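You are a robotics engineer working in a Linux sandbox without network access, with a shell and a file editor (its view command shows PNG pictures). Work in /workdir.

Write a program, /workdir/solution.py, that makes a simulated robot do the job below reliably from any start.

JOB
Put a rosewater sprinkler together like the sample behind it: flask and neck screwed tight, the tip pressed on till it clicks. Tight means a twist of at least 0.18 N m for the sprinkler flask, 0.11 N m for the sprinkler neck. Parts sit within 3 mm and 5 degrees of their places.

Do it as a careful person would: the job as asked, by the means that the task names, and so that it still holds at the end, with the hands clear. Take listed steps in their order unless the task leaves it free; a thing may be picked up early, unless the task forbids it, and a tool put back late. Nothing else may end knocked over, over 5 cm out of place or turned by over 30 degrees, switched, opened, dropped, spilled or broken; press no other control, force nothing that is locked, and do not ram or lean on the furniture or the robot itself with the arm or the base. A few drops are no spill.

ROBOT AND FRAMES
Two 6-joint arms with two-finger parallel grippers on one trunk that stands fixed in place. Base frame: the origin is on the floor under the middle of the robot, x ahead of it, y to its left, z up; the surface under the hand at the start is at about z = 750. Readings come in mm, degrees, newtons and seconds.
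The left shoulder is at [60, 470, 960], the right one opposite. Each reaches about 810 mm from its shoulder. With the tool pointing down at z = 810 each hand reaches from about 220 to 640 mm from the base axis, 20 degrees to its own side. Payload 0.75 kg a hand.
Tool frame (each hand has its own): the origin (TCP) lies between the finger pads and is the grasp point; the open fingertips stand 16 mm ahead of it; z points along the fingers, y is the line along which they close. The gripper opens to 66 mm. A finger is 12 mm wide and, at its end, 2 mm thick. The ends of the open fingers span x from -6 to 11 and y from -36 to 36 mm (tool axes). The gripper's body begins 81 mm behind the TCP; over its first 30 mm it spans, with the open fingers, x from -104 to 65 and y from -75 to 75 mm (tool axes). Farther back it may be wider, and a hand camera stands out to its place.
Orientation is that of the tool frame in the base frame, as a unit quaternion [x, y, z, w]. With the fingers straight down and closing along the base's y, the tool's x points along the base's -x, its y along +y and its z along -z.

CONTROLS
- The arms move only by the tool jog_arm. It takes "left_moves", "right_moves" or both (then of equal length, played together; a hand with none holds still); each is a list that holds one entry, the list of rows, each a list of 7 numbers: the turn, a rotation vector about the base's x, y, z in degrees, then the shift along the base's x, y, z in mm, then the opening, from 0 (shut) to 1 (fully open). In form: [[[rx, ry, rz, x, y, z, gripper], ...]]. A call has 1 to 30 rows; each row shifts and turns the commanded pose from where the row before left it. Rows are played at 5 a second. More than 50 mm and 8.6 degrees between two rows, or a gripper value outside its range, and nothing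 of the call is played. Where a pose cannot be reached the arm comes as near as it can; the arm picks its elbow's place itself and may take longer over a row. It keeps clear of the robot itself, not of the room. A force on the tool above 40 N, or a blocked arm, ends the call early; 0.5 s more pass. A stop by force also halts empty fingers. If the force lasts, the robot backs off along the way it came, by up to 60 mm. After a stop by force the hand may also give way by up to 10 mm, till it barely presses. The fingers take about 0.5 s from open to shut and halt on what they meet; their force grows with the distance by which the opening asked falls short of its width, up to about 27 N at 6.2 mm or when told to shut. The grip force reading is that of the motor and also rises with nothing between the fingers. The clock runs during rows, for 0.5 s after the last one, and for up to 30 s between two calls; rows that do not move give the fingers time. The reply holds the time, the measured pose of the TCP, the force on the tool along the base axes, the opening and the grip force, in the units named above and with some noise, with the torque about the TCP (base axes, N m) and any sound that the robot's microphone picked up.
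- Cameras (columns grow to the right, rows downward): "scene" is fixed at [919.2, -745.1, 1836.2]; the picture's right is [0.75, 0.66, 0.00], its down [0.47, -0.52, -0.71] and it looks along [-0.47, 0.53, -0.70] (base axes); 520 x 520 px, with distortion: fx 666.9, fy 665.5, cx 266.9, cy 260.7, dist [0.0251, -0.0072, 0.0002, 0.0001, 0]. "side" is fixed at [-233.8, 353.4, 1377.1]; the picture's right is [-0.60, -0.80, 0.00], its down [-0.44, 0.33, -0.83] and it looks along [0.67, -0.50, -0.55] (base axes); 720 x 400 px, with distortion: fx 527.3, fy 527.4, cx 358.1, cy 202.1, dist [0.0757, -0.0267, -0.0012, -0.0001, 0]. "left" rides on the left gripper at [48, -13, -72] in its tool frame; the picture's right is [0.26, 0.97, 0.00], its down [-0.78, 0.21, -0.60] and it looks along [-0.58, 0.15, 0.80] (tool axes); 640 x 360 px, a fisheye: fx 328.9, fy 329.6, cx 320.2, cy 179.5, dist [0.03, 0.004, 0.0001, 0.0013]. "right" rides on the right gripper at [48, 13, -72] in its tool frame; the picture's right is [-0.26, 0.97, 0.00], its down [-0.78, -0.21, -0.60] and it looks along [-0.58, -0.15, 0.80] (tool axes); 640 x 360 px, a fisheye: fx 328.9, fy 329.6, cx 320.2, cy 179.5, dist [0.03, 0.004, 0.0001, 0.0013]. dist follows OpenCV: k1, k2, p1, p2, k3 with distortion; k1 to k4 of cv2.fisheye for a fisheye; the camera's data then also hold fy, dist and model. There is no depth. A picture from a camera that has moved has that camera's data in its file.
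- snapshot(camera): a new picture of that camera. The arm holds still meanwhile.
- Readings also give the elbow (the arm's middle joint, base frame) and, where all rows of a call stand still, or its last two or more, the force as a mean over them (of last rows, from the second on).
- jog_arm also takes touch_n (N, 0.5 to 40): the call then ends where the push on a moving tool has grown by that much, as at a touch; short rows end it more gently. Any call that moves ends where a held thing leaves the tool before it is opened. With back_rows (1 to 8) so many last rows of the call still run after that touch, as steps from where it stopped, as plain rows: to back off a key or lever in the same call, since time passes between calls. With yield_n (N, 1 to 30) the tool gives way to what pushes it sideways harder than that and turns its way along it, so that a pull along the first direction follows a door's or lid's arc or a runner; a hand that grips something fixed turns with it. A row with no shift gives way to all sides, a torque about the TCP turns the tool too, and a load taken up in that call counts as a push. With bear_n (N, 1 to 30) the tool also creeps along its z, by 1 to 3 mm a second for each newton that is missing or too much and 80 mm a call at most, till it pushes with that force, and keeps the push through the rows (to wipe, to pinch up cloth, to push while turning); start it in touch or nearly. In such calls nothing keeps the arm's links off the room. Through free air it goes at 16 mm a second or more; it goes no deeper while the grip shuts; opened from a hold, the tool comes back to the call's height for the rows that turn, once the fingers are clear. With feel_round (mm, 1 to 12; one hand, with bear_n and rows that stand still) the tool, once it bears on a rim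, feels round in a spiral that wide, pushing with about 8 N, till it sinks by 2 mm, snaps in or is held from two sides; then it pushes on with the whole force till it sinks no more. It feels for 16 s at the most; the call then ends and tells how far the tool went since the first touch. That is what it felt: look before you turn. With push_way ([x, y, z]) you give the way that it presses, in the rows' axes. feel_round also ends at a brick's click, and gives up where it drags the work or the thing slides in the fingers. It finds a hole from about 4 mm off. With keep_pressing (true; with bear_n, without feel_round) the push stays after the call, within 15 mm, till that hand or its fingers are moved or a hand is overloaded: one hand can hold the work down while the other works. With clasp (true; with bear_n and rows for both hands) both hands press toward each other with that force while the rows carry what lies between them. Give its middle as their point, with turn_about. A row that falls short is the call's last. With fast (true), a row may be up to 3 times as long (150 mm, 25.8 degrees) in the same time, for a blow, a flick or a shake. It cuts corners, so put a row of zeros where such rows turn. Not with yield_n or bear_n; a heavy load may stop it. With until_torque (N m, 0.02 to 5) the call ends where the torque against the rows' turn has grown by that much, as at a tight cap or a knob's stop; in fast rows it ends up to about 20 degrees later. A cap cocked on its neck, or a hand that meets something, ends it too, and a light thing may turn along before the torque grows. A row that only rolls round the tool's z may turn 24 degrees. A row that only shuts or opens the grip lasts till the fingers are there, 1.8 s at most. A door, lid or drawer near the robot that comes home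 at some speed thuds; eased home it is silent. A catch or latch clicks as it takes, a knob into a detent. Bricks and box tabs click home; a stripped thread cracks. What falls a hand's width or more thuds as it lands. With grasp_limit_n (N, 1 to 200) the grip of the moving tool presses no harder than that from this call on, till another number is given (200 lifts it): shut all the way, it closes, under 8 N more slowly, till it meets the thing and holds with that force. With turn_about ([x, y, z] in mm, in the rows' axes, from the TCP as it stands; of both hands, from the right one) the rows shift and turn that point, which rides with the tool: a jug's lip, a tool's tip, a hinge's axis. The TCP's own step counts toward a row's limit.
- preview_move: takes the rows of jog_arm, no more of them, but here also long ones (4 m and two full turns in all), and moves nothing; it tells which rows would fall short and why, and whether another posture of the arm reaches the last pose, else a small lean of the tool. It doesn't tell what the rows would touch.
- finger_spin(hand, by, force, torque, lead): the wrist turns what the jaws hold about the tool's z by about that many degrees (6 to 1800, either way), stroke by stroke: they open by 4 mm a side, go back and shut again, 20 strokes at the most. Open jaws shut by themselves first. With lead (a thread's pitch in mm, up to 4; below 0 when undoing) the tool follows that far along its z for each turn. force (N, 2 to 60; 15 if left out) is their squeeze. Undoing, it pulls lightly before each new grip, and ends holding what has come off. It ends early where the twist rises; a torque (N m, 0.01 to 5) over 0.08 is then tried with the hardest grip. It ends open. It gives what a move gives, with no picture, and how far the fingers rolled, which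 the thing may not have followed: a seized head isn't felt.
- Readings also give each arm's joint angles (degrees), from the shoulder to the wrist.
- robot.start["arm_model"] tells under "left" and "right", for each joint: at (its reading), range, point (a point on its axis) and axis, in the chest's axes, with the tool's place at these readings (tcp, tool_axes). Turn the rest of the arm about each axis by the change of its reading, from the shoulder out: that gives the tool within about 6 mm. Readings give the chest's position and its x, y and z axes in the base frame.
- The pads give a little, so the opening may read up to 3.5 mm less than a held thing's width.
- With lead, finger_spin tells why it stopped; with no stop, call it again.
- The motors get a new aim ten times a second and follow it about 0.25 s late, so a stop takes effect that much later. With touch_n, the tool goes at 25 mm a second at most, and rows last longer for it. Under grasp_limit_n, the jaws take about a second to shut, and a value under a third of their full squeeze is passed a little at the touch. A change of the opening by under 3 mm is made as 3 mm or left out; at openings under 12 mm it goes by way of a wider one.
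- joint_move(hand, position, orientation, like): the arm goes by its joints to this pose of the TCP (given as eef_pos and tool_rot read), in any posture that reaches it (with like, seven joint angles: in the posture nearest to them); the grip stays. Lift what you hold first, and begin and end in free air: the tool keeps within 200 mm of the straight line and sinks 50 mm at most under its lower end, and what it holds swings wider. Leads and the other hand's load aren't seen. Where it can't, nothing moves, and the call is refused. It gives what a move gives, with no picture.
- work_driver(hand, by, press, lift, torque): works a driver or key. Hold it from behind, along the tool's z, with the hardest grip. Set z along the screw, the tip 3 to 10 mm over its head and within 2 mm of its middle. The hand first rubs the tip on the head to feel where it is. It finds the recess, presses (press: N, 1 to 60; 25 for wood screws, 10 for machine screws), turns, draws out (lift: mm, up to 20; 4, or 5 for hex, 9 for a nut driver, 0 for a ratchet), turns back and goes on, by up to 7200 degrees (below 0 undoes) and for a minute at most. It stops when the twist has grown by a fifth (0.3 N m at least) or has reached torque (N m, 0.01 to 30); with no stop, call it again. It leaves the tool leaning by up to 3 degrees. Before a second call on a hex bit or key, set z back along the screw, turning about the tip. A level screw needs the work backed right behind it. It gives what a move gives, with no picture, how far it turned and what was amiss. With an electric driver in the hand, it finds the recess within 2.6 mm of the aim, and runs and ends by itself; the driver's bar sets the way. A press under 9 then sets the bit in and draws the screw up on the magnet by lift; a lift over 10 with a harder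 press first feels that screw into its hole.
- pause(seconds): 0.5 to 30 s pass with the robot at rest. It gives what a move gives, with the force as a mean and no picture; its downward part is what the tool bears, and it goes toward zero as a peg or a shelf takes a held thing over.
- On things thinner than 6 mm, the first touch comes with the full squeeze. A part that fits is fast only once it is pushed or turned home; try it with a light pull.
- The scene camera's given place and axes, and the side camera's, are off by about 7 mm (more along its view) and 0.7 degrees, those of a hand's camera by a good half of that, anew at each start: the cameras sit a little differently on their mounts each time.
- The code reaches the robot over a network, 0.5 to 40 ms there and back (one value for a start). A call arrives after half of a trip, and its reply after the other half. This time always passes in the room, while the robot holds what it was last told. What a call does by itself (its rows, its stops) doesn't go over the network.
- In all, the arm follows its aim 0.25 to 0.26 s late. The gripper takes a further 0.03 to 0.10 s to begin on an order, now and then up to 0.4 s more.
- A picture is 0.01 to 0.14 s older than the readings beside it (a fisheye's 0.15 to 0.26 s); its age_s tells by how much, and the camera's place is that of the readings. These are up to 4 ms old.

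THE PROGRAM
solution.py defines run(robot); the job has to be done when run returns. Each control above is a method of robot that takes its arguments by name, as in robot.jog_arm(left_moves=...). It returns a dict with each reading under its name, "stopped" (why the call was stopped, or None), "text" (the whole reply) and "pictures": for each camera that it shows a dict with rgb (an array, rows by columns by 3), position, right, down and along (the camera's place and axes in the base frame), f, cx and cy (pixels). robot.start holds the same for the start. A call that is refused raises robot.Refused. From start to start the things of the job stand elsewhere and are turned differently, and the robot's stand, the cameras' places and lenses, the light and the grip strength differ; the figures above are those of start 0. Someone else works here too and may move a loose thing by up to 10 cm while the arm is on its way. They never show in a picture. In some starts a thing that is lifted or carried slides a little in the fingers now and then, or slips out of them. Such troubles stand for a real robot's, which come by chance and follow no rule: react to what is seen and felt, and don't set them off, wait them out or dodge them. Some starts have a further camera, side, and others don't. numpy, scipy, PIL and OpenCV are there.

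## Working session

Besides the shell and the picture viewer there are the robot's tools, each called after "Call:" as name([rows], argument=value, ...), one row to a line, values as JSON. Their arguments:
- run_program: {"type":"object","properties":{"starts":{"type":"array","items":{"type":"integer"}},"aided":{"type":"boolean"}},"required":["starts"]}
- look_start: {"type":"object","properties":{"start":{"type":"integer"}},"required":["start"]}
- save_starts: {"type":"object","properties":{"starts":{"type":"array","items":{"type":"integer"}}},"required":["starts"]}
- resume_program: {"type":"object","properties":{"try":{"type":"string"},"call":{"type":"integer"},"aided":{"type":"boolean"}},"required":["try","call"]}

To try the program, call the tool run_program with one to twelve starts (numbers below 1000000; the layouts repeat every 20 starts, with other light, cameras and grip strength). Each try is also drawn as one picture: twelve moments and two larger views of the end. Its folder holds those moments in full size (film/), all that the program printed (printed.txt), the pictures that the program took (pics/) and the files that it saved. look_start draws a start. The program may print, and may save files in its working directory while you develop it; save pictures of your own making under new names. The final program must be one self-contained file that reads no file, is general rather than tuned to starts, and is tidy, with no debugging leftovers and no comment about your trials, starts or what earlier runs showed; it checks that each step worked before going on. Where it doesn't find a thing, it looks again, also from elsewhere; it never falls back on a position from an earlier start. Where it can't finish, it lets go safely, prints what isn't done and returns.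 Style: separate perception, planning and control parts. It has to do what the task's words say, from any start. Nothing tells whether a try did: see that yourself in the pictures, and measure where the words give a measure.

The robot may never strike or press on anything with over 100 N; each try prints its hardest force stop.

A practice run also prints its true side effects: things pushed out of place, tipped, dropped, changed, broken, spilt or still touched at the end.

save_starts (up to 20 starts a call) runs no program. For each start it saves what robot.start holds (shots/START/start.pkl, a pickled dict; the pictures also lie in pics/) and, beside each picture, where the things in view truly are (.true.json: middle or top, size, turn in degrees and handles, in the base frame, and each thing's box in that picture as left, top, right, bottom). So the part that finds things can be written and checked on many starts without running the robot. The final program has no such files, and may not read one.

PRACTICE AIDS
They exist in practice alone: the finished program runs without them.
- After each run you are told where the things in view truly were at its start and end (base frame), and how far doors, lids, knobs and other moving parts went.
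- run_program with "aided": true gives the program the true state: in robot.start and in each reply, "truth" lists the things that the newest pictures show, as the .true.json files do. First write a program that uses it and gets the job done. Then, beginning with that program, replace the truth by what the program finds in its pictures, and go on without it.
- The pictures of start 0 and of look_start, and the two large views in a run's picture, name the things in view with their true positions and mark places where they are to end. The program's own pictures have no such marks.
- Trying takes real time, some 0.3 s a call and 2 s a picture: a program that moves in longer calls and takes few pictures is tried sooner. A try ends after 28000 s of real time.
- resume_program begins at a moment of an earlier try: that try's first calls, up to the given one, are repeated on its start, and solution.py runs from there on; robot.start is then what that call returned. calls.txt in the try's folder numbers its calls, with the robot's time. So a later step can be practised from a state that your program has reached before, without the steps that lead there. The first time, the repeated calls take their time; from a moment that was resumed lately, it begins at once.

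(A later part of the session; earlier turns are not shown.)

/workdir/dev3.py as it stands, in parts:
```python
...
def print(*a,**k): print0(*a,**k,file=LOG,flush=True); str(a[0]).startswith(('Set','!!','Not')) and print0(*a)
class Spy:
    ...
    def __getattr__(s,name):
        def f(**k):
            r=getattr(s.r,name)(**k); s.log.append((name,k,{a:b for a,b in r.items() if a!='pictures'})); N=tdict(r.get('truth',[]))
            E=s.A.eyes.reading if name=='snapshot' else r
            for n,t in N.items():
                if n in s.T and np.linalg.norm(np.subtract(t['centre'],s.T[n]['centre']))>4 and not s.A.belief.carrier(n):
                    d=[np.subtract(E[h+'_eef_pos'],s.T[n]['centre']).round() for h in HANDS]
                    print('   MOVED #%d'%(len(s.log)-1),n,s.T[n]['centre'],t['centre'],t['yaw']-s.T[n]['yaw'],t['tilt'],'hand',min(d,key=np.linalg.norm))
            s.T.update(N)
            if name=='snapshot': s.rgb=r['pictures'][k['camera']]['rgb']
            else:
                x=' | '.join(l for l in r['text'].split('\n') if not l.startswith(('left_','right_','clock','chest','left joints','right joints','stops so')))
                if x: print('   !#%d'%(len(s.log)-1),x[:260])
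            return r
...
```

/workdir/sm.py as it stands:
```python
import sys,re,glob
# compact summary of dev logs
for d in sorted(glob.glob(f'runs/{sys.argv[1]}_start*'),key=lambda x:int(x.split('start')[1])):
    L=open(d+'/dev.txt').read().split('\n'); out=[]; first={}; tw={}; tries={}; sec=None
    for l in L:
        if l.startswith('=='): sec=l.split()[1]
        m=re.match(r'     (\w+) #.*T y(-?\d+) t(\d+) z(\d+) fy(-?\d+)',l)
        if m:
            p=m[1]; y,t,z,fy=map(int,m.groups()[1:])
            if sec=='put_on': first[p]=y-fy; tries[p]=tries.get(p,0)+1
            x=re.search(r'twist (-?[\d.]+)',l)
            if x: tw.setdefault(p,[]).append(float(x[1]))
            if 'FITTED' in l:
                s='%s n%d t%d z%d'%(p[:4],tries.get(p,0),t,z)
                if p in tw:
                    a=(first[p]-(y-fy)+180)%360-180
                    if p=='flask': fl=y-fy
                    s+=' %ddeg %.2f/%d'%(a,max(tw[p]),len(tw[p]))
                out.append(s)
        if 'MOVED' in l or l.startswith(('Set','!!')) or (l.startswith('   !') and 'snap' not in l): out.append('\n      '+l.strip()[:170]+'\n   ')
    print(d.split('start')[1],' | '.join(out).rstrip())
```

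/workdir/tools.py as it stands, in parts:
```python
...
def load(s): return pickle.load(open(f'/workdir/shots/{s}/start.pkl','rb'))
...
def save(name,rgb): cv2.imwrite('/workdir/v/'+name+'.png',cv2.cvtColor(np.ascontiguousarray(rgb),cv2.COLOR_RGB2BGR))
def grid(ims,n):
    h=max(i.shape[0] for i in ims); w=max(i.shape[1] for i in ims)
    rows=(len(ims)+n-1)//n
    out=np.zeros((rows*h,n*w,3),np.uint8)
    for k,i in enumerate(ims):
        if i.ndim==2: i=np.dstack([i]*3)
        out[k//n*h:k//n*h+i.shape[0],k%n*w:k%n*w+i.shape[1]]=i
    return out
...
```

```bash
cd /workdir && python sm.py 039 | cut -c1-330; grep -n -B6 "Setback" runs/039_start9/dev.txt | cut -c1-220 | head -90
```

```text
5 bead n9 t0 z792 | flas n7 t0 z806 35deg 0.27/12 | 
      !#247 stopped in row 7 (left hand): the held thing left the tool; the commanded pose is now the measured one
    | 
      Setback: the left arm was stopped: stopped in row 7 (left hand): the held thing left the tool; the commanded pose is now the measured one.
    | coll n8 t0 z878 | neck n8 t0 z889 16deg 0.20/12 | 
      MOVED #530 tip [335.0, -42.0, 998.0] [335.0, -42.0, 993.0] 0.0 1 hand [-0. -4.  5.]
    | tip n7 t0 z979 | 
      !! left: [] 909s
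9 
      MOVED #34 foot [402.0, 141.0, 783.0] [314.0, 179.0, 783.0] 0.0 0 hand [-2.  3. 54.]
    | 
      Setback: the foot is not where it was.
    | bead n7 t0 z792 | 
      Setback: the foot is not where it was.
    | 
      Setback: the foot is not where it was.
    | 
      Setback: the foot is not where it was.
    | 
      !! slid flask [-0.1  0.1 13. ] 0deg #328
    | 
      Setback: the foot is not where it was.
    | 
      !! left: ['flask', 'collar', 'neck', 'tip'] 708s
10 bead n9 t0 z792 | flas n6 t0 z806 32deg 0.27/11 | coll n7 t0 z878 | neck n7 t0 z889 17deg 0.19/12 | tip n7 t0 z979 | 
      !! left: [] 765s
12 bead n16 t0 z792 | 
      MOVED #168 bead [446.0, 106.0, 799.0] [442.0, 106.0, 800.0] -9.0 1 hand [-4. -1. 53.]
    | flas n14 t0 z806 18deg 0.27/9 | 
      !! slid collar [ 0.8 -0.6  5.2] 5deg #266
    | coll n16 t0 z878 | 
      !! slid neck [5.5 0.1 6.7] 0deg #320
    | neck n7 t0 z889 18deg 0.18/13 | tip n6 t3 z978 | 
      !! left: [] 836s
13 bead n7 t0 z792 | flas n6 t0 z806 22deg 0.30/15 | coll n7 t0 z878 | neck n8 t0 z889 18deg 0.18/15 | tip n7 t3 z978 | 
      !! left: [] 835s
14 bead n9 t0 z792 | flas n7 t0 z806 25deg 0.26/19 | coll n7 t0 z878 | neck n8 t0 z889 19deg 0.18/18 | tip n14 t1 z979 | 
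      !! left: [] 866s
15 
      !#67 stopped in row 7 (left hand): the held thing left the tool; the commanded pose is now the measured one
    | 
      Setback: the left arm was stopped: stopped in row 7 (left hand): the held thing left the tool; the commanded pose is now the measured one.
    | 
      !#130 stopped in row 14 (left hand): the held thing left the tool; the commanded pose is now the measured one
    | 
      Setback: the left arm was stopped: stopped in row 14 (left hand): the held thing left the tool; the commanded pose is now the measured one.
    | bead n33 t180 z792 | flas n6 t0 z806 20deg 0.27/11 | coll n7 t0 z878 | neck n8 t0 z889 18deg 0.18/14 | 
      Setback: the tip does not click.
    | tip n5 t0 z979 | 
      !! left: [] 1159s
16 
      !#1 head pan, tilt: [3.9, 50.6]
    | 
      !#2 head pan, tilt: [3.9, 50.6]
    | 
      !#3 head pan, tilt: [3.9, 50.6]
    | 
      !#5 head pan, tilt: [3.9, 50.6]
    | 
      !#7 head pan, tilt: [3.9, 50.6]
    | 
      !#8 head pan, tilt: [3.9, 50.6]
    | 
      !#9 head pan, tilt: [3.9, 50.6]
    | 
      !#11 head pan, tilt: [3.9, 50.6]
    | 
      !#13 head pan, tilt: [3.9, 50.6]
    | 
      !#14 head pan, tilt: [3.9, 50.6]
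    | 
      !#15 head pan, tilt: [3.9, 50.6]
    | 
      !#16 head pan, tilt: [3.9, 50.6]
    | 
      !#18 head pan, tilt: [3.9, 50.6]
    | 
      !#19 head pan, tilt: [3.9, 50.6]
    | 
      !#21 head pan, tilt: [3.9, 50.6]
    | 
      !#22 head pan, tilt: [3.9, 50.6]
    | 
      !#23 head pan, tilt: [3.9, 50.6]
    | 
      !#25 head pan, tilt: [3.9, 50.6]
    | 
      !#26 head pan, tilt: [3.9, 50.6]
    | 
      !#28 head pan, tilt: [3.9, 50.6]
    | 
      !#29 head pan, tilt: [3.9, 50.6]
    | 
      !#32 head pan, tilt: [3.9, 50.6]
    | 
      !#33 head pan, tilt: [3.9, 50.6]
    | 
      !#34 head pan, tilt: [3.9, 50.6]
    | 
      !#36 head pan, tilt: [3.9, 50.6]
    | 
      !#38 head pan, tilt: [3.9, 50.6]
    | 
      !#40 head pan, tilt: [3.9, 50.6]
    | 
      !#41 head pan, tilt: [3.9, 50.6]
    | 
      !#42 head pan, tilt: [3.9, 50.6]
    | 
      !#43 head pan, tilt: [3.9, 50.6]
    | 
      !#44 head pan, tilt: [3.9, 50.6]
    | 
      !#45 head pan, tilt: [3.9, 50.6]
    | 
      Setback: the left hand has no proper grip on the foot.
    | 
      !#46 head pan, tilt: [3.9, 50.6]
    | 
      !#47 head pan, tilt: [3.9, 50.6]
    | 
      !#48 head pan, tilt: [3.9, 50.6]
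    | 
      !#49 head pan, tilt: [3.9, 50.6]
    | 
      !#50 head pan, tilt: [3.9, 50.6]
    | 
      !#51 head pan, tilt: [3.9, 50.6]
    | 
      !#52 head pan, tilt: [3.9, 50.6]
    | 
      !#53 head pan, tilt: [3.9, 50.6]
    | 
      !#55 head pan, tilt: [3.9, 50.6]
    | 
      !#57 head pan, tilt: [3.9, 50.6]
    | 
      !#58 head pan, tilt: [3.9, 50.6]
    | 
      !#59 head pan, tilt: [3.9, 50.6]
    | 
      !#61 head pan, tilt: [3.9, 50.6]
    | 
      !#63 head pan, tilt: [3.9, 50.6]
    | 
      !#64 head pan, tilt: [3.9, 50.6]
    | 
      !#65 head pan, tilt: [3.9, 50.6]
    | 
      !#67 head pan, tilt: [3.9, 50.6]
    | 
      !#68 head pan, tilt: [3.9, 50.6]
    | 
      !#70 head pan, tilt: [3.9, 50.6]
    | 
      !#71 head pan, tilt: [3.9, 50.6]
    | 
      !#72 head pan, tilt: [3.9, 50.6]
    | 
      !#74 head pan, tilt: [3.9, 50.6]
    | 
      !#75 head pan, tilt: [3.9, 50.6]
    | 
      !#77 head pan, tilt: [3.9, 50.6]
    | 
      !#78 head pan, tilt: [3.9, 50.6]
    | 
      !#79 head pan, tilt: [3.9, 50.6]
    | 
      !#80 head pan, tilt: [3.9, 50.6]
    | 
      !#82 head pan, tilt: [3.9, 50.6]
    | 
      !#84 head pan, tilt: [3.9, 50.6]
    | 
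      !#86 head pan, tilt: [3.9, 50.6]
    | 
      !#88 head pan, tilt: [3.9, 50.6]
    | 
      !#90 head pan, tilt: [3.9, 50.6]
    | 
      !#91 head pan, tilt: [3.9, 50.6]
    | 
      !#92 head pan, tilt: [3.9, 50.6]
    | 
      !#93 head pan, tilt: [3.9, 50.6]
    | 
      !#94 head pan, tilt: [3.9, 50.6]
    | 
      !#96 head pan, tilt: [3.9, 50.6]
    | 
      !#97 head pan, tilt: [3.9, 50.6]
    | 
      !#99 head pan, tilt: [3.9, 50.6] | stopped in row 18 (right hand): the held thing left the tool; the commanded pose is now the measured one
    | 
      Setback: the right arm was stopped: stopped in row 18 (right hand): the held thing left the tool; the commanded pose is now the measured one.
    | 
      !#100 head pan, tilt: [3.9, 50.6]
    | 
      !#101 head pan, tilt: [3.9, 50.6]
    | 
      !#102 head pan, tilt: [3.9, 50.6]
    | 
      !#103 head pan, tilt: [3.9, 50.6]
    | 
      !#104 head pan, tilt: [3.9, 50.6]
    | 
      !#105 head pan, tilt: [3.9, 50.6]
    | 
      !#106 head pan, tilt: [3.9, 50.6]
    | 
      !#107 head pan, tilt: [3.9, 50.6]
    | 
      !#108 head pan, tilt: [3.9, 50.6]
    | 
      !#109 head pan, tilt: [3.9, 50.6]
    | 
      !#111 head pan, tilt: [3.9, 50.6]
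    | 
      !#113 head pan, tilt: [3.9, 50.6]
    | 
      !#114 head pan, tilt: [3.9, 50.6]
    | 
      !#115 head pan, tilt: [3.9, 50.6]
    | 
      !#117 head pan, tilt: [3.9, 50.6]
    | 
      !#119 head pan, tilt: [3.9, 50.6]
    | 
      !#120 head pan, tilt: [3.9, 50.6]
    | 
      !#121 head pan, tilt: [3.9, 50.6]
    | 
      !#123 head pan, tilt: [3.9, 50.6]
    | 
      !#124 head pan, tilt: [3.9, 50.6]
    | 
      !#126 head pan, tilt: [3.9, 50.6]
    | 
      !#127 head pan, tilt: [3.9, 50.6]
    | 
      !#128 head pan, tilt: [3.9, 50.6]
    | 
      !#130 head pan, tilt: [3.9, 50.6]
    | 
      !#131 head pan, tilt: [3.9, 50.6]
    | 
      !#133 head pan, tilt: [3.9, 50.6]
    | 
      !#135 head pan, tilt: [3.9, 50.6]
    | 
      !#136 head pan, tilt: [3.9, 50.6]
    | 
      !#138 head pan, tilt: [3.9, 50.6]
    | 
      !#139 head pan, tilt: [3.9, 50.6]
    | 
      !#141 head pan, tilt: [3.9, 50.6]
    | 
      !#142 head pan, tilt: [3.9, 50.6]
    | 
      !#143 head pan, tilt: [3.9, 50.6]
    | 
      !#145 head pan, tilt: [3.9, 50.6]
    | 
      !#147 head pan, tilt: [3.9, 50.6]
    | 
      !#149 head pan, tilt: [3.9, 50.6]
    | 
      !#151 head pan, tilt: [3.9, 50.6]
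    | 
      !#152 head pan, tilt: [3.9, 50.6]
    | 
      !#153 head pan, tilt: [3.9, 50.6]
    | 
      !#154 head pan, tilt: [3.9, 50.6]
    | 
      !#155 head pan, tilt: [3.9, 50.6]
    | 
      !#157 head pan, tilt: [3.9, 50.6]
    | 
      !#158 head pan, tilt: [3.9, 50.6]
    | 
      !#160 head pan, tilt: [3.9, 50.6] | stopped in row 1 (left hand): the held thing left the tool; the commanded pose is now the measured one
    | 
      Setback: the left arm was stopped: stopped in row 1 (left hand): the held thing left the tool; the commanded pose is now the measured one.
    | 
      !#161 head pan, tilt: [3.9, 50.6]
    | 
      !#162 head pan, tilt: [3.9, 50.6]
    | 
      !#163 head pan, tilt: [3.9, 50.6]
    | 
      !#164 head pan, tilt: [3.9, 50.6]
    | 
      !#165 head pan, tilt: [3.9, 50.6]
    | 
      !#166 head pan, tilt: [3.9, 50.6]
    | 
      !#167 head pan, tilt: [3.9, 50.6]
    | 
      !#168 head pan, tilt: [3.9, 50.6]
    | 
      !#169 head pan, tilt: [3.9, 50.6]
    | 
      !#170 head pan, tilt: [3.9, 50.6]
    | 
      !#172 head pan, tilt: [3.9, 50.6]
    | 
      !#174 head pan, tilt: [3.9, 50.6]
    | 
      !#175 head pan, tilt: [3.9, 50.6]
    | 
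      !#176 head pan, tilt: [3.9, 50.6]
    | 
      !#178 head pan, tilt: [3.9, 50.6]
    | 
      !#180 head pan, tilt: [3.9, 50.6]
    | 
      !#181 head pan, tilt: [3.9, 50.6]
    | 
      !#182 head pan, tilt: [3.9, 50.6]
    | 
      !#184 head pan, tilt: [3.9, 50.6]
    | 
      !#185 head pan, tilt: [3.9, 50.6]
    | 
      !#187 head pan, tilt: [3.9, 50.6]
    | 
      !#188 head pan, tilt: [3.9, 50.6]
    | 
      !#189 head pan, tilt: [3.9, 50.6]
    | 
      !#191 head pan, tilt: [3.9, 50.6]
    | 
      !#192 head pan, tilt: [3.9, 50.6]
    | 
      !#194 head pan, tilt: [3.9, 50.6]
    | 
      !#196 head pan, tilt: [3.9, 50.6]
    | 
      !#197 head pan, tilt: [3.9, 50.6]
    | 
      !#199 head pan, tilt: [3.9, 50.6]
    | 
      !#200 head pan, tilt: [3.9, 50.6]
    | 
      !#202 head pan, tilt: [3.9, 50.6]
    | 
      !#203 head pan, tilt: [3.9, 50.6]
    | 
      !#204 head pan, tilt: [3.9, 50.6]
    | 
      !#206 head pan, tilt: [3.9, 50.6]
    | 
      !#208 head pan, tilt: [3.9, 50.6]
    | 
      !#210 head pan, tilt: [3.9, 50.6]
    | 
      !#212 head pan, tilt: [3.9, 50.6]
    | 
      !#213 head pan, tilt: [3.9, 50.6]
    | 
      !#214 head pan, tilt: [3.9, 50.6]
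    | 
      MOVED #215 bead [364.0, 1.0, 769.0] [362.0, 1.0, 777.0] 310.0 92 hand [1. 7. 2.]
    | 
      MOVED #215 neck [393.0, -144.0, 811.0] [396.0, -147.0, 811.0] -2.0 0 hand [-28. 152. -40.]
    | 
      MOVED #215 tip [397.0, -24.0, 776.0] [403.0, -27.0, 776.0] -2.0 0 hand [-32.  32.  -5.]
    | 
      MOVED #215 long board [395.0, -84.0, 764.0] [400.0, -88.0, 764.0] -2.0 0 hand [-30.  92.   7.]
    | 
      !#215 head pan, tilt: [3.9, 50.6] | stopped in row 3 (left hand): the held thing left the tool; the commanded pose is now the measured one
    | 
      Setback: the left hand has no proper grip on the bead.
    | 
      !#216 head pan, tilt: [3.9, 50.6]
    | 
      MOVED #217 bead [362.0, 1.0, 777.0] [344.0, 4.0, 765.0] -103.0 100 hand [ 2.  6. -6.]
    | 
      !#217 head pan, tilt: [3.9, 50.6]
    | 
      !#218 head pan, tilt: [3.9, 50.6]
    | 
      MOVED #219 bead [343.0, 5.0, 765.0] [337.0, 20.0, 761.0] -62.0 31 hand [18.  6. 48.]
    | 
      !#219 head pan, tilt: [3.9, 50.6]
    | 
      !#220 head pan, tilt: [3.9, 50.6]
    | 
      !#221 head pan, tilt: [3.9, 50.6]
    | 
      !#222 head pan, tilt: [3.9, 50.6]
    | 
      !#223 head pan, tilt: [3.9, 50.6]
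    | 
      !#224 head pan, tilt: [3.9, 50.6]
    | 
      !#225 head pan, tilt: [3.9, 50.6]
    | 
      !#227 head pan, tilt: [3.9, 50.6]
    | 
      !#229 head pan, tilt: [3.9, 50.6]
    | 
      !#230 head pan, tilt: [3.9, 50.6]
    | 
      !#231 head pan, tilt: [3.9, 50.6]
    | 
      !#233 head pan, tilt: [3.9, 50.6]
    | 
      !#235 head pan, tilt: [3.9, 50.6]
    | 
      !#236 head pan, tilt: [3.9, 50.6]
    | 
      !#237 head pan, tilt: [3.9, 50.6]
    | 
      !#239 head pan, tilt: [3.9, 50.6]
    | 
      !#240 head pan, tilt: [3.9, 50.6]
    | 
      !#242 head pan, tilt: [3.9, 50.6]
    | 
      !#243 head pan, tilt: [3.9, 50.6]
    | 
      !#244 head pan, tilt: [3.9, 50.6]
    | 
      !#246 head pan, tilt: [3.9, 50.6]
    | 
      !#247 head pan, tilt: [3.9, 50.6]
    | 
      !#249 head pan, tilt: [3.9, 50.6]
    | 
      !#251 head pan, tilt: [3.9, 50.6]
    | 
      !#252 head pan, tilt: [3.9, 50.6]
    | 
      !#254 head pan, tilt: [3.9, 50.6]
    | 
      !#255 head pan, tilt: [3.9, 50.6]
    | 
      !#257 head pan, tilt: [3.9, 50.6]
    | 
      !#258 head pan, tilt: [3.9, 50.6]
    | 
      !#260 head pan, tilt: [3.9, 50.6]
    | 
      !#262 head pan, tilt: [3.9, 50.6]
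    | 
      !#264 head pan, tilt: [3.9, 50.6]
    | 
      !#265 head pan, tilt: [3.9, 50.6]
    | 
      !#266 head pan, tilt: [3.9, 50.6]
    | 
      !#267 head pan, tilt: [3.9, 50.6]
    | 
      !#268 head pan, tilt: [3.9, 50.6]
    | 
      MOVED #269 bead [336.0, 20.0, 761.0] [336.0, 23.0, 757.0] -6.0 0 hand [-16. 126.  39.]
    | 
      !#269 head pan, tilt: [3.9, 50.6]
    | 
      !#270 head pan, tilt: [3.9, 50.6]
    | 
      !#271 head pan, tilt: [3.9, 50.6]
    | 
      !#272 head pan, tilt: [3.9, 50.6]
    | 
      !#273 head pan, tilt: [3.9, 50.6]
    | 
      !#274 head pan, tilt: [3.9, 50.6]
    | 
      !#276 head pan, tilt: [3.9, 50.6]
    | 
      !#277 head pan, tilt: [3.9, 50.6]
    | 
      !#278 head pan, tilt: [3.9, 50.6]
    | 
      !#280 head pan, tilt: [3.9, 50.6]
    | 
      Setback: the bead is not where it was.
    | 
      !#282 head pan, tilt: [3.9, 50.6]
    | 
      !#283 head pan, tilt: [3.9, 50.6]
    | 
      !#284 head pan, tilt: [3.9, 50.6]
    | 
      !#285 head pan, tilt: [3.9, 50.6]
    | 
      !#286 head pan, tilt: [3.9, 50.6]
    | 
      !#287 head pan, tilt: [3.9, 50.6]
    | 
      !#288 head pan, tilt: [3.9, 50.6]
    | 
      !#290 head pan, tilt: [3.9, 50.6]
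    | 
      !#292 head pan, tilt: [3.9, 50.6]
    | 
      !#293 head pan, tilt: [3.9, 50.6]
    | 
      !#294 head pan, tilt: [3.9, 50.6]
    | 
      !#296 head pan, tilt: [3.9, 50.6]
    | 
      !#298 head pan, tilt: [3.9, 50.6]
    | 
      !#299 head pan, tilt: [3.9, 50.6]
    | 
      !#300 head pan, tilt: [3.9, 50.6]
    | 
      !#301 head pan, tilt: [3.9, 50.6]
    | 
      !#303 head pan, tilt: [3.9, 50.6]
    | 
      !#304 head pan, tilt: [3.9, 50.6]
    | 
      !#306 head pan, tilt: [3.9, 50.6]
    | 
      !#307 head pan, tilt: [3.9, 50.6]
    | 
      !#309 head pan, tilt: [3.9, 50.6]
    | 
      !#310 head pan, tilt: [3.9, 50.6]
    | 
      !#312 head pan, tilt: [3.9, 50.6]
    | 
      !#313 head pan, tilt: [3.9, 50.6]
    | 
      !#315 head pan, tilt: [3.9, 50.6]
    | 
      !#316 head pan, tilt: [3.9, 50.6]
    | 
      !#317 head pan, tilt: [3.9, 50.6]
    | 
      !#319 head pan, tilt: [3.9, 50.6]
    | 
      !#321 head pan, tilt: [3.9, 50.6]
    | 
      !#323 head pan, tilt: [3.9, 50.6]
    | 
      !#325 head pan, tilt: [3.9, 50.6]
< truncated lines 546-780 >
...  | 
      !#476 head pan, tilt: [3.9, 50.6]
    | 
      !#477 head pan, tilt: [3.9, 50.6]
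    | 
      !#478 head pan, tilt: [3.9, 50.6]
    | 
      !#479 head pan, tilt: [3.9, 50.6]
    | 
      !#480 head pan, tilt: [3.9, 50.6]
    | 
      !#481 head pan, tilt: [3.9, 50.6]
    | 
      !#482 head pan, tilt: [3.9, 50.6]
    | 
      !#483 head pan, tilt: [3.9, 50.6]
    | 
      !#484 head pan, tilt: [3.9, 50.6]
    | 
      !#485 head pan, tilt: [3.9, 50.6]
    | 
      !#486 head pan, tilt: [3.9, 50.6]
    | 
      !#487 head pan, tilt: [3.9, 50.6]
    | 
      !#488 head pan, tilt: [3.9, 50.6]
    | 
      !#489 head pan, tilt: [3.9, 50.6]
    | 
      !#490 head pan, tilt: [3.9, 50.6]
    | 
      !#491 head pan, tilt: [3.9, 50.6]
    | 
      !#492 head pan, tilt: [3.9, 50.6]
    | 
      !#493 head pan, tilt: [3.9, 50.6]
    | 
      !#494 head pan, tilt: [3.9, 50.6]
    | 
      !#495 head pan, tilt: [3.9, 50.6]
    | 
      !#496 head pan, tilt: [3.9, 50.6]
    | flas n6 t0 z806 19deg 0.32/11 | 
      !#499 head pan, tilt: [3.9, 50.6]
    | 
      !#500 head pan, tilt: [3.9, 50.6]
    | 
      !#501 head pan, tilt: [3.9, 50.6]
    | 
      !#502 head pan, tilt: [3.9, 50.6]
    | 
      !#504 head pan, tilt: [3.9, 50.6]
    | 
      !#506 head pan, tilt: [3.9, 50.6]
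    | 
      !#508 head pan, tilt: [3.9, 50.6]
    | 
      !#510 head pan, tilt: [3.9, 50.6]
    | 
      !#512 head pan, tilt: [3.9, 50.6]
    | 
      !#513 head pan, tilt: [3.9, 50.6]
    | 
      !#514 head pan, tilt: [3.9, 50.6]
    | 
      !#515 head pan, tilt: [3.9, 50.6]
    | 
      !#517 head pan, tilt: [3.9, 50.6]
    | 
      !#518 head pan, tilt: [3.9, 50.6]
    | 
      !#520 head pan, tilt: [3.9, 50.6]
    | 
      !#521 head pan, tilt: [3.9, 50.6]
    | 
      !#522 head pan, tilt: [3.9, 50.6]
    | 
      !#525 head pan, tilt: [3.9, 50.6]
    | 
      !#528 head pan, tilt: [3.9, 50.6]
    | 
      !#531 head pan, tilt: [3.9, 50.6]
    | 
      !#532 head pan, tilt: [3.9, 50.6]
    | 
      !#533 head pan, tilt: [3.9, 50.6]
    | 
      !#534 head pan, tilt: [3.9, 50.6]
    | 
      !#537 head pan, tilt: [3.9, 50.6]
    | 
      !#538 head pan, tilt: [3.9, 50.6]
    | 
      !#539 head pan, tilt: [3.9, 50.6]
    | 
      !#540 head pan, tilt: [3.9, 50.6]
    | coll n7 t0 z878 | 
      !#543 head pan, tilt: [3.9, 50.6]
    | 
      !#544 head pan, tilt: [3.9, 50.6]
    | 
      !#545 head pan, tilt: [3.9, 50.6]
    | 
      !#546 head pan, tilt: [3.9, 50.6]
    | 
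      !#547 head pan, tilt: [3.9, 50.6]
    | 
      !#549 head pan, tilt: [3.9, 50.6]
    | 
      !#551 head pan, tilt: [3.9, 50.6]
    | 
      !#553 head pan, tilt: [3.9, 50.6]
    | 
      !#554 head pan, tilt: [3.9, 50.6]
    | 
      !#555 head pan, tilt: [3.9, 50.6]
    | 
      !#557 head pan, tilt: [3.9, 50.6]
    | 
      !#558 head pan, tilt: [3.9, 50.6]
    | 
      !#560 head pan, tilt: [3.9, 50.6]
    | 
      !#561 head pan, tilt: [3.9, 50.6]
    | 
      !#562 head pan, tilt: [3.9, 50.6]
    | 
      !#563 head pan, tilt: [3.9, 50.6]
    | 
      !#566 head pan, tilt: [3.9, 50.6]
    | 
      !#569 head pan, tilt: [3.9, 50.6]
    | 
      !#572 head pan, tilt: [3.9, 50.6]
    | 
      !#573 head pan, tilt: [3.9, 50.6]
    | 
      !#574 head pan, tilt: [3.9, 50.6]
    | 
      !#575 head pan, tilt: [3.9, 50.6]
    | 
      !#576 head pan, tilt: [3.9, 50.6]
    | 
      !#577 head pan, tilt: [3.9, 50.6]
    | 
      !#578 head pan, tilt: [3.9, 50.6]
    | 
      !#579 head pan, tilt: [3.9, 50.6]
    | 
      !#582 head pan, tilt: [3.9, 50.6]
    | 
      !#583 head pan, tilt: [3.9, 50.6]
    | 
      !#584 head pan, tilt: [3.9, 50.6]
    | 
      !#585 head pan, tilt: [3.9, 50.6]
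    | 
      !#587 head pan, tilt: [3.9, 50.6]
    | 
      !#588 head pan, tilt: [3.9, 50.6]
    | 
      !#589 head pan, tilt: [3.9, 50.6]
    | 
      !#590 head pan, tilt: [3.9, 50.6]
    | 
      !#592 head pan, tilt: [3.9, 50.6]
    | 
      !#593 head pan, tilt: [3.9, 50.6]
    | 
      !#594 head pan, tilt: [3.9, 50.6]
    | 
      !#595 head pan, tilt: [3.9, 50.6]
    | 
      !#597 head pan, tilt: [3.9, 50.6]
    | 
      !#599 head pan, tilt: [3.9, 50.6]
    | 
      !#600 head pan, tilt: [3.9, 50.6]
    | 
      !#601 head pan, tilt: [3.9, 50.6]
    | 
      !#602 head pan, tilt: [3.9, 50.6]
    | 
      !#603 head pan, tilt: [3.9, 50.6]
    | 
      !#604 head pan, tilt: [3.9, 50.6]
    | 
      !#605 head pan, tilt: [3.9, 50.6]
    | 
      !#606 head pan, tilt: [3.9, 50.6]
    | 
      !#607 head pan, tilt: [3.9, 50.6]
    | 
      !#608 head pan, tilt: [3.9, 50.6]
    | 
      !#609 head pan, tilt: [3.9, 50.6]
    | 
      !#611 head pan, tilt: [3.9, 50.6]
    | 
      !#613 head pan, tilt: [3.9, 50.6]
    | 
      !#614 head pan, tilt: [3.9, 50.6]
    | 
      !#615 head pan, tilt: [3.9, 50.6]
    | 
      !#616 head pan, tilt: [3.9, 50.6]
    | 
      !#617 head pan, tilt: [3.9, 50.6]
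    | 
      !#618 head pan, tilt: [3.9, 50.6]
    | 
      !#619 head pan, tilt: [3.9, 50.6]
    | 
      !#620 head pan, tilt: [3.9, 50.6]
    | 
      !#621 head pan, tilt: [3.9, 50.6]
    | 
      !#622 head pan, tilt: [3.9, 50.6]
    | 
      !#623 head pan, tilt: [3.9, 50.6]
    | 
      !#624 head pan, tilt: [3.9, 50.6]
    | 
      !#625 head pan, tilt: [3.9, 50.6]
    | 
      !#627 head pan, tilt: [3.9, 50.6]
    | 
      !#629 head pan, tilt: [3.9, 50.6]
    | 
      !#630 head pan, tilt: [3.9, 50.6]
    | 
      !#631 head pan, tilt: [3.9, 50.6]
    | 
      !#632 head pan, tilt: [3.9, 50.6]
    | 
      !#633 head pan, tilt: [3.9, 50.6]
    | 
      !#634 head pan, tilt: [3.9, 50.6]
    | 
      !#635 head pan, tilt: [3.9, 50.6]
    | 
      !#636 head pan, tilt: [3.9, 50.6]
    | 
      !#637 head pan, tilt: [3.9, 50.6]
    | 
      !#638 head pan, tilt: [3.9, 50.6]
    | 
      !#639 head pan, tilt: [3.9, 50.6]
    | 
      !#640 head pan, tilt: [3.9, 50.6]
    | 
      !#641 head pan, tilt: [3.9, 50.6]
    | 
      !#643 head pan, tilt: [3.9, 50.6]
    | 
      !#645 head pan, tilt: [3.9, 50.6]
    | 
      !#646 head pan, tilt: [3.9, 50.6]
    | 
      !#647 head pan, tilt: [3.9, 50.6]
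    | 
      !#648 head pan, tilt: [3.9, 50.6]
    | 
      !#649 head pan, tilt: [3.9, 50.6]
    | 
      !#650 head pan, tilt: [3.9, 50.6]
    | 
      !#651 head pan, tilt: [3.9, 50.6]
    | 
      !#652 head pan, tilt: [3.9, 50.6]
    | 
      !#653 head pan, tilt: [3.9, 50.6]
    | 
      !#654 head pan, tilt: [3.9, 50.6]
    | 
      !#655 head pan, tilt: [3.9, 50.6]
    | 
      !#656 head pan, tilt: [3.9, 50.6]
    | 
      !#657 head pan, tilt: [3.9, 50.6]
    | 
      !#658 head pan, tilt: [3.9, 50.6]
    | 
      !#659 head pan, tilt: [3.9, 50.6]
    | 
      !#660 head pan, tilt: [3.9, 50.6]
    | 
      !#661 head pan, tilt: [3.9, 50.6]
    | 
      !#662 head pan, tilt: [3.9, 50.6]
    | 
      !#663 head pan, tilt: [3.9, 50.6]
    | 
      !#664 head pan, tilt: [3.9, 50.6]
    | 
      !#665 head pan, tilt: [3.9, 50.6]
    | 
      !#666 head pan, tilt: [3.9, 50.6]
    | 
      !#667 head pan, tilt: [3.9, 50.6]
    | 
      !#668 head pan, tilt: [3.9, 50.6]
    | 
      !#669 head pan, tilt: [3.9, 50.6]
    | 
      !#670 head pan, tilt: [3.9, 50.6]
    | 
      !#671 head pan, tilt: [3.9, 50.6]
    | 
      !#672 head pan, tilt: [3.9, 50.6]
    | 
      !#673 head pan, tilt: [3.9, 50.6]
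    | 
      !#674 head pan, tilt: [3.9, 50.6]
    | 
      !#675 head pan, tilt: [3.9, 50.6]
    | 
      !#676 head pan, tilt: [3.9, 50.6]
    | 
      !#677 head pan, tilt: [3.9, 50.6]
    | 
      !#678 head pan, tilt: [3.9, 50.6]
    | 
      !#679 head pan, tilt: [3.9, 50.6]
    | 
      !#680 head pan, tilt: [3.9, 50.6]
    | 
      !#681 head pan, tilt: [3.9, 50.6]
    | 
      !#682 head pan, tilt: [3.9, 50.6]
    | 
      !#683 head pan, tilt: [3.9, 50.6]
    | 
      !#684 head pan, tilt: [3.9, 50.6]
    | 
      !#685 head pan, tilt: [3.9, 50.6]
    | 
      !#686 head pan, tilt: [3.9, 50.6]
    | 
      !#687 head pan, tilt: [3.9, 50.6]
    | 
      !#688 head pan, tilt: [3.9, 50.6]
    | 
      !#689 head pan, tilt: [3.9, 50.6]
    | 
      !#690 head pan, tilt: [3.9, 50.6]
    | 
      !#691 head pan, tilt: [3.9, 50.6]
    | 
      !#692 head pan, tilt: [3.9, 50.6]
    | 
      !#693 head pan, tilt: [3.9, 50.6]
    | 
      !#694 head pan, tilt: [3.9, 50.6]
    | 
      !#695 head pan, tilt: [3.9, 50.6]
    | 
      !#696 head pan, tilt: [3.9, 50.6]
    | 
      !#697 head pan, tilt: [3.9, 50.6]
    | 
      !#698 head pan, tilt: [3.9, 50.6]
    | 
      !#699 head pan, tilt: [3.9, 50.6]
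    | 
      !#700 head pan, tilt: [3.9, 50.6]
    | 
      !#701 head pan, tilt: [3.9, 50.6]
    | 
      !#702 head pan, tilt: [3.9, 50.6]
    | 
      !#703 head pan, tilt: [3.9, 50.6]
    | 
      !#704 head pan, tilt: [3.9, 50.6]
    | 
      !#705 head pan, tilt: [3.9, 50.6]
    | 
      !#706 head pan, tilt: [3.9, 50.6]
    | 
      !#707 head pan, tilt: [3.9, 50.6]
    | 
      !#708 head pan, tilt: [3.9, 50.6]
    | 
      !#709 head pan, tilt: [3.9, 50.6]
    | 
      !#710 head pan, tilt: [3.9, 50.6]
    | neck n8 t0 z889 17deg 0.19/14 | 
      Setback: the right hand finds no way.
    | 
      !#713 head pan, tilt: [3.9, 50.6]
    | 
      !#714 head pan, tilt: [3.9, 50.6]
    | 
      !#715 head pan, tilt: [3.9, 50.6]
    | 
      !#716 head pan, tilt: [3.9, 50.6]
    | 
      !#717 head pan, tilt: [3.9, 50.6]
    | 
      !#718 head pan, tilt: [3.9, 50.6]
    | 
      !#719 head pan, tilt: [3.9, 50.6]
    | 
      !#720 head pan, tilt: [3.9, 50.6]
    | 
      !#722 head pan, tilt: [3.9, 50.6]
    | 
      !#724 head pan, tilt: [3.9, 50.6]
    | 
      !#725 head pan, tilt: [3.9, 50.6]
    | 
      !#726 head pan, tilt: [3.9, 50.6]
    | 
      !#728 head pan, tilt: [3.9, 50.6]
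    | 
      !#730 head pan, tilt: [3.9, 50.6]
    | 
      !#731 head pan, tilt: [3.9, 50.6]
    | 
      !#732 head pan, tilt: [3.9, 50.6]
    | 
      !#734 head pan, tilt: [3.9, 50.6]
    | 
      !#735 head pan, tilt: [3.9, 50.6]
    | 
      !#737 head pan, tilt: [3.9, 50.6]
    | 
      !#738 head pan, tilt: [3.9, 50.6]
    | 
      !#740 head pan, tilt: [3.9, 50.6]
    | 
      !#741 head pan, tilt: [3.9, 50.6]
    | 
      !#743 head pan, tilt: [3.9, 50.6]
    | 
      !#744 head pan, tilt: [3.9, 50.6]
    | 
      !#746 head pan, tilt: [3.9, 50.6]
    | 
      !#747 head pan, tilt: [3.9, 50.6]
    | 
      !#748 head pan, tilt: [3.9, 50.6]
    | 
      !#750 head pan, tilt: [3.9, 50.6]
    | 
      !#752 head pan, tilt: [3.9, 50.6]
    | 
      !#754 head pan, tilt: [3.9, 50.6]
    | 
      !#755 head pan, tilt: [3.9, 50.6]
    | 
      !#756 head pan, tilt: [3.9, 50.6]
    | 
      !#757 head pan, tilt: [3.9, 50.6]
    | 
      !#758 head pan, tilt: [3.9, 50.6]
    | 
      !#760 head pan, tilt: [3.9, 50.6]
    | 
      !#761 head pan, tilt: [3.9, 50.6]
    | 
      !#763 head pan, tilt: [3.9, 50.6]
    | 
      !#764 head pan, tilt: [3.9, 50.6]
    | 
      !#765 head pan, tilt: [3.9, 50.6]
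    | 
      !! slid tip [-0.3  0.4 -0.9] 8deg #766
    | 
      !#768 head pan, tilt: [3.9, 50.6]
    | 
      Setback: the left hand has no proper grip on the tip.
    | 
      !#769 head pan, tilt: [3.9, 50.6]
    | 
      !#770 head pan, tilt: [3.9, 50.6]
    | 
      !#771 head pan, tilt: [3.9, 50.6]
    | 
      !#772 head pan, tilt: [3.9, 50.6]
    | 
      !#773 head pan, tilt: [3.9, 50.6]
    | 
      !#774 head pan, tilt: [3.9, 50.6]
    | 
      !#775 head pan, tilt: [3.9, 50.6]
    | 
      !#777 head pan, tilt: [3.9, 50.6]
    | 
      !#778 head pan, tilt: [3.9, 50.6]
    | 
      !#779 head pan, tilt: [3.9, 50.6]
    | 
      MOVED #780 tip [320.0, 267.0, 768.0] [319.0, 268.0, 764.0] 0.0 0 hand [4. 8. 0.]
    | 
      !#780 head pan, tilt: [3.9, 50.6]
    | 
      !#781 head pan, tilt: [3.9, 50.6]
    | 
      !#782 head pan, tilt: [3.9, 50.6]
    | 
      !#783 head pan, tilt: [3.9, 50.6]
    | 
      !#784 head pan, tilt: [3.9, 50.6]
    | 
      !! left: ['tip'] 1292s
8-  look 7 #24 l smal:0.38 coll:0.28 flas:0.34 foot:0.34 long:0.32 tip:0.25 samp:0.23 fing:0.56 
9-  look 8 #27 l smal:0.47 coll:0.38 flas:0.20 foot:0.25 long:0.35 tip:0.28 samp:0.21 fing:0.49 
10-  look 9 #30 l smal:0.38 coll:0.25 flas:0.35 foot:0.18 long:0.32 samp:0.24 fing:0.53 
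11-== move_foot [array([406.22, 140.44, 749.99]), array([313.73,  74.29, 750.  ])] #31
12-   MOVED #34 foot [402.0, 141.0, 783.0] [314.0, 179.0, 783.0] 0.0 0 hand [-2.  3. 54.]
13-  look 10 #35 l smal:0.44 coll:0.19 flas:0.16 foot:0.00 long:0.43 tip:0.30 fing:0.54  [foot-]
14:Setback: the foot is not where it was.
--
61-  look 42 #140 l smal:0.44 coll:0.15 flas:0.28 fing:0.53 
62-  look 43 #143 l smal:0.44 coll:0.16 flas:0.35 samp:0.30 fing:0.49  hold [-0.43  0.27 37.94] [ 1.05 -0.51]
63-  look 44 #146 l smal:0.49 flas:0.25 samp:0.22 fing:0.50  hold [ 0.19  0.41 33.95] [-0.76 -0.32]
64-== put_on left flask #146
65-  look 45 #151 l smal:0.40 flas:0.23 foot:0.39 long:0.27 neck:0.42 fing:0.55  hold [ 0.22  0.38 33.69] [-0.62 -0.44]
66-  look 46 #152 r smal:0.33 flas:0.19 foot:0.04 long:0.32 bead:0.47 tip:0.31 samp:0.24 fing:0.52  [foot-]
67:Setback: the foot is not where it was.
--
85-  look 59 #200 l smal:0.37 flas:0.24 foot:0.29 long:0.46 fing:0.49 
86-  look 60 #206 l smal:0.37 flas:0.25 foot:0.31 fing:0.47  hold [-0.2   0.44 37.92] [ 0.82 -0.61]
87-  look 61 #209 l smal:0.40 coll:0.20 flas:0.25 foot:0.32 long:0.45 fing:0.52  hold [-0.55  0.71 37.97] [ 1.03 -0.78]
88-== put_on left flask #209
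89-  look 62 #213 l smal:0.38 flas:0.21 foot:0.37 long:0.30 neck:0.37 fing:0.54  hold [-0.52  0.58 37.83] [ 1.1  -0.75]
90-  look 63 #214 r smal:0.37 flas:0.35 foot:0.04 long:0.31 bead:0.56 tip:0.27 samp:0.24 fing:0.51  [foot-]
91:Setback: the foot is not where it was.
--
109-  look 76 #261 l smal:0.38 flas:0.22 foot:0.29 long:0.31 fing:0.48 
110-  look 77 #264 l smal:0.38 flas:0.24 foot:0.30 fing:0.48  hold [-0.49  0.41 38.54] [ 0.97 -0.58]
111-  look 78 #267 l smal:0.40 coll:0.27 flas:0.24 long:0.44 fing:0.52  hold [-0.87  0.73 38.65] [ 1.15 -0.8 ]
112-== put_on left flask #267
113-  look 79 #271 l smal:0.40 coll:0.35 flas:0.21 foot:0.36 long:0.28 neck:0.36 fing:0.53  hold [-0.75  0.59 38.47] [ 1.18 -0.76]
114-  look 80 #272 r flas:0.35 foot:0.03 long:0.31 bead:0.53 tip:0.28 samp:0.28 fing:0.53  [foot-]
115:Setback: the foot is not where it was.
--
134-  look 94 #325 l smal:0.36 flas:0.25 foot:0.34 fing:0.48  hold [-0.93  0.27 37.23] [ 0.91 -0.34]
135-!! slid flask [-0.1  0.1 13. ] 0deg #328
136-  look 95 #328 l smal:0.41 coll:0.20 flas:0.22 foot:0.32 long:0.43 fing:0.50  hold [-0.75  0.59 50.19] [ 0.51 -0.61]
137-== put_on left flask #328
138-  look 96 #332 l smal:0.41 coll:0.28 flas:0.21 foot:0.34 long:0.26 neck:0.37 fing:0.53  hold [-0.5   0.52 49.8 ] [ 0.48 -0.64]
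139-  look 97 #333 r flas:0.33 foot:0.03 long:0.29 bead:0.53 tip:0.27 samp:0.26 fing:0.52  [foot-]
140:Setback: the foot is not where it was.
```

```bash
cd /workdir && sed -i "s/'stops so')/'stops so','head pan')/" dev3.py && sed -i "s/L=open(d+'\/dev.txt').read().split('\\\\n');/L=[l.replace('head pan, tilt: ','H') for l in open(d+'\/dev.txt').read().split('\\\\n') if not re.search(r'head pan[^|]*$',l)];/" sm.py && sed -i -E '/head pan[^|]*$/d' runs/039_start16/dev.txt && cat ov.py && python ov.py 039_start9 45 46 63 80
```

```text
import sys; from tools import *
run=sys.argv[1]; ims=[cv2.imread('runs/%s/o%02d.jpg'%(run,int(i)))[...,::-1] for i in sys.argv[2:]]; save('a',grid(ims,2 if len(ims)<5 else 3))
```

View /workdir/v/a.png

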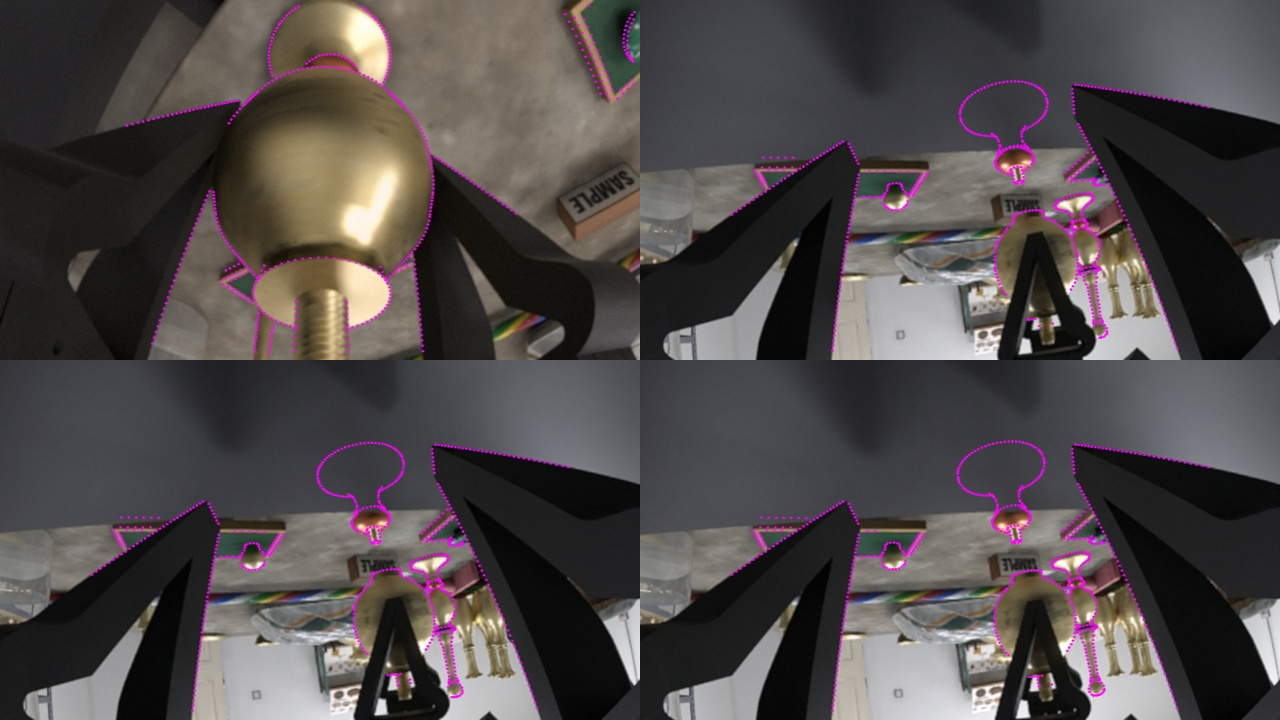

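```bash
cd /workdir && ls runs/039_start9/film | head -20; python - <<'EOF'
import pickle,numpy as np,glob
for d in sorted(glob.glob('runs/039_*'))+sorted(glob.glob('runs/034_*')):
    L=pickle.load(open(d+'/log.pkl','rb')); P=np.array([r[h+'_eef_pos'] for n,k,r in L if 'left_eef_pos' in r for h in('left','right')])
    P=P[P[:,2]<1000]; i=P[:,0].argmin(); print(d,P[i],list(L[0][2]['pictures']))
EOF
python - <<'EOF'
from tools import *
ims=[cv2.resize(cv2.imread(f)[...,::-1],(520,520)) for f in ['shots/9/pics/000_scene.png','shots/16/pics/000_scene.png']]
save('a',grid(ims,2))
EOF
```

```text
00_0s.png
01_31s.png
02_80s.png
03_108s.png
04_145s.png
05_194s.png
06_272s.png
07_345s.png
08_431s.png
09_543s.png
10_760s.png
11_894s.png
runs/039_start10 [ 197.3 -135.2  942.2] ['scene', 'right', 'left', 'side']
runs/039_start12 [246.9 189.2 942.2] ['scene', 'right', 'left', 'side']
runs/039_start13 [139.3 -13.3 945. ] ['scene', 'right', 'left', 'side']
runs/039_start14 [ 215.6 -124.6  872.4] ['scene', 'right', 'left', 'side']
runs/039_start15 [131.3  50.6 951.4] ['scene', 'right', 'left', 'side']
runs/039_start16 [171.5  64.9 937.3] ['scene', 'right', 'left', 'side']
runs/039_start5 [ 199.5 -139.1  941.4] ['scene', 'right', 'left', 'side']
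runs/039_start9 [116.6  21.6 868.7] ['scene', 'right', 'left', 'side']
runs/034_start0 [151.6  -1.3 959.6] ['scene', 'right', 'left', 'side']
runs/034_start11 [203.7  29.4 935.8] ['scene', 'right', 'left', 'side']
runs/034_start12 [245.4 189.8 942.8] ['scene', 'right', 'left', 'side']
runs/034_start2 [180.6  21.1 949.9] ['scene', 'right', 'left', 'side']
runs/034_start5 [ 204.5 -136.5  866.5] ['scene', 'right', 'left', 'side']
runs/034_start7 [125.4 -14.4 946.8] ['scene', 'right', 'left', 'side']
runs/034_start8 [ 225.2 -137.7  886.1] ['scene', 'right', 'left', 'side']
runs/034_start9 [117.2   1.  882.9] ['scene', 'right', 'left', 'side']
```

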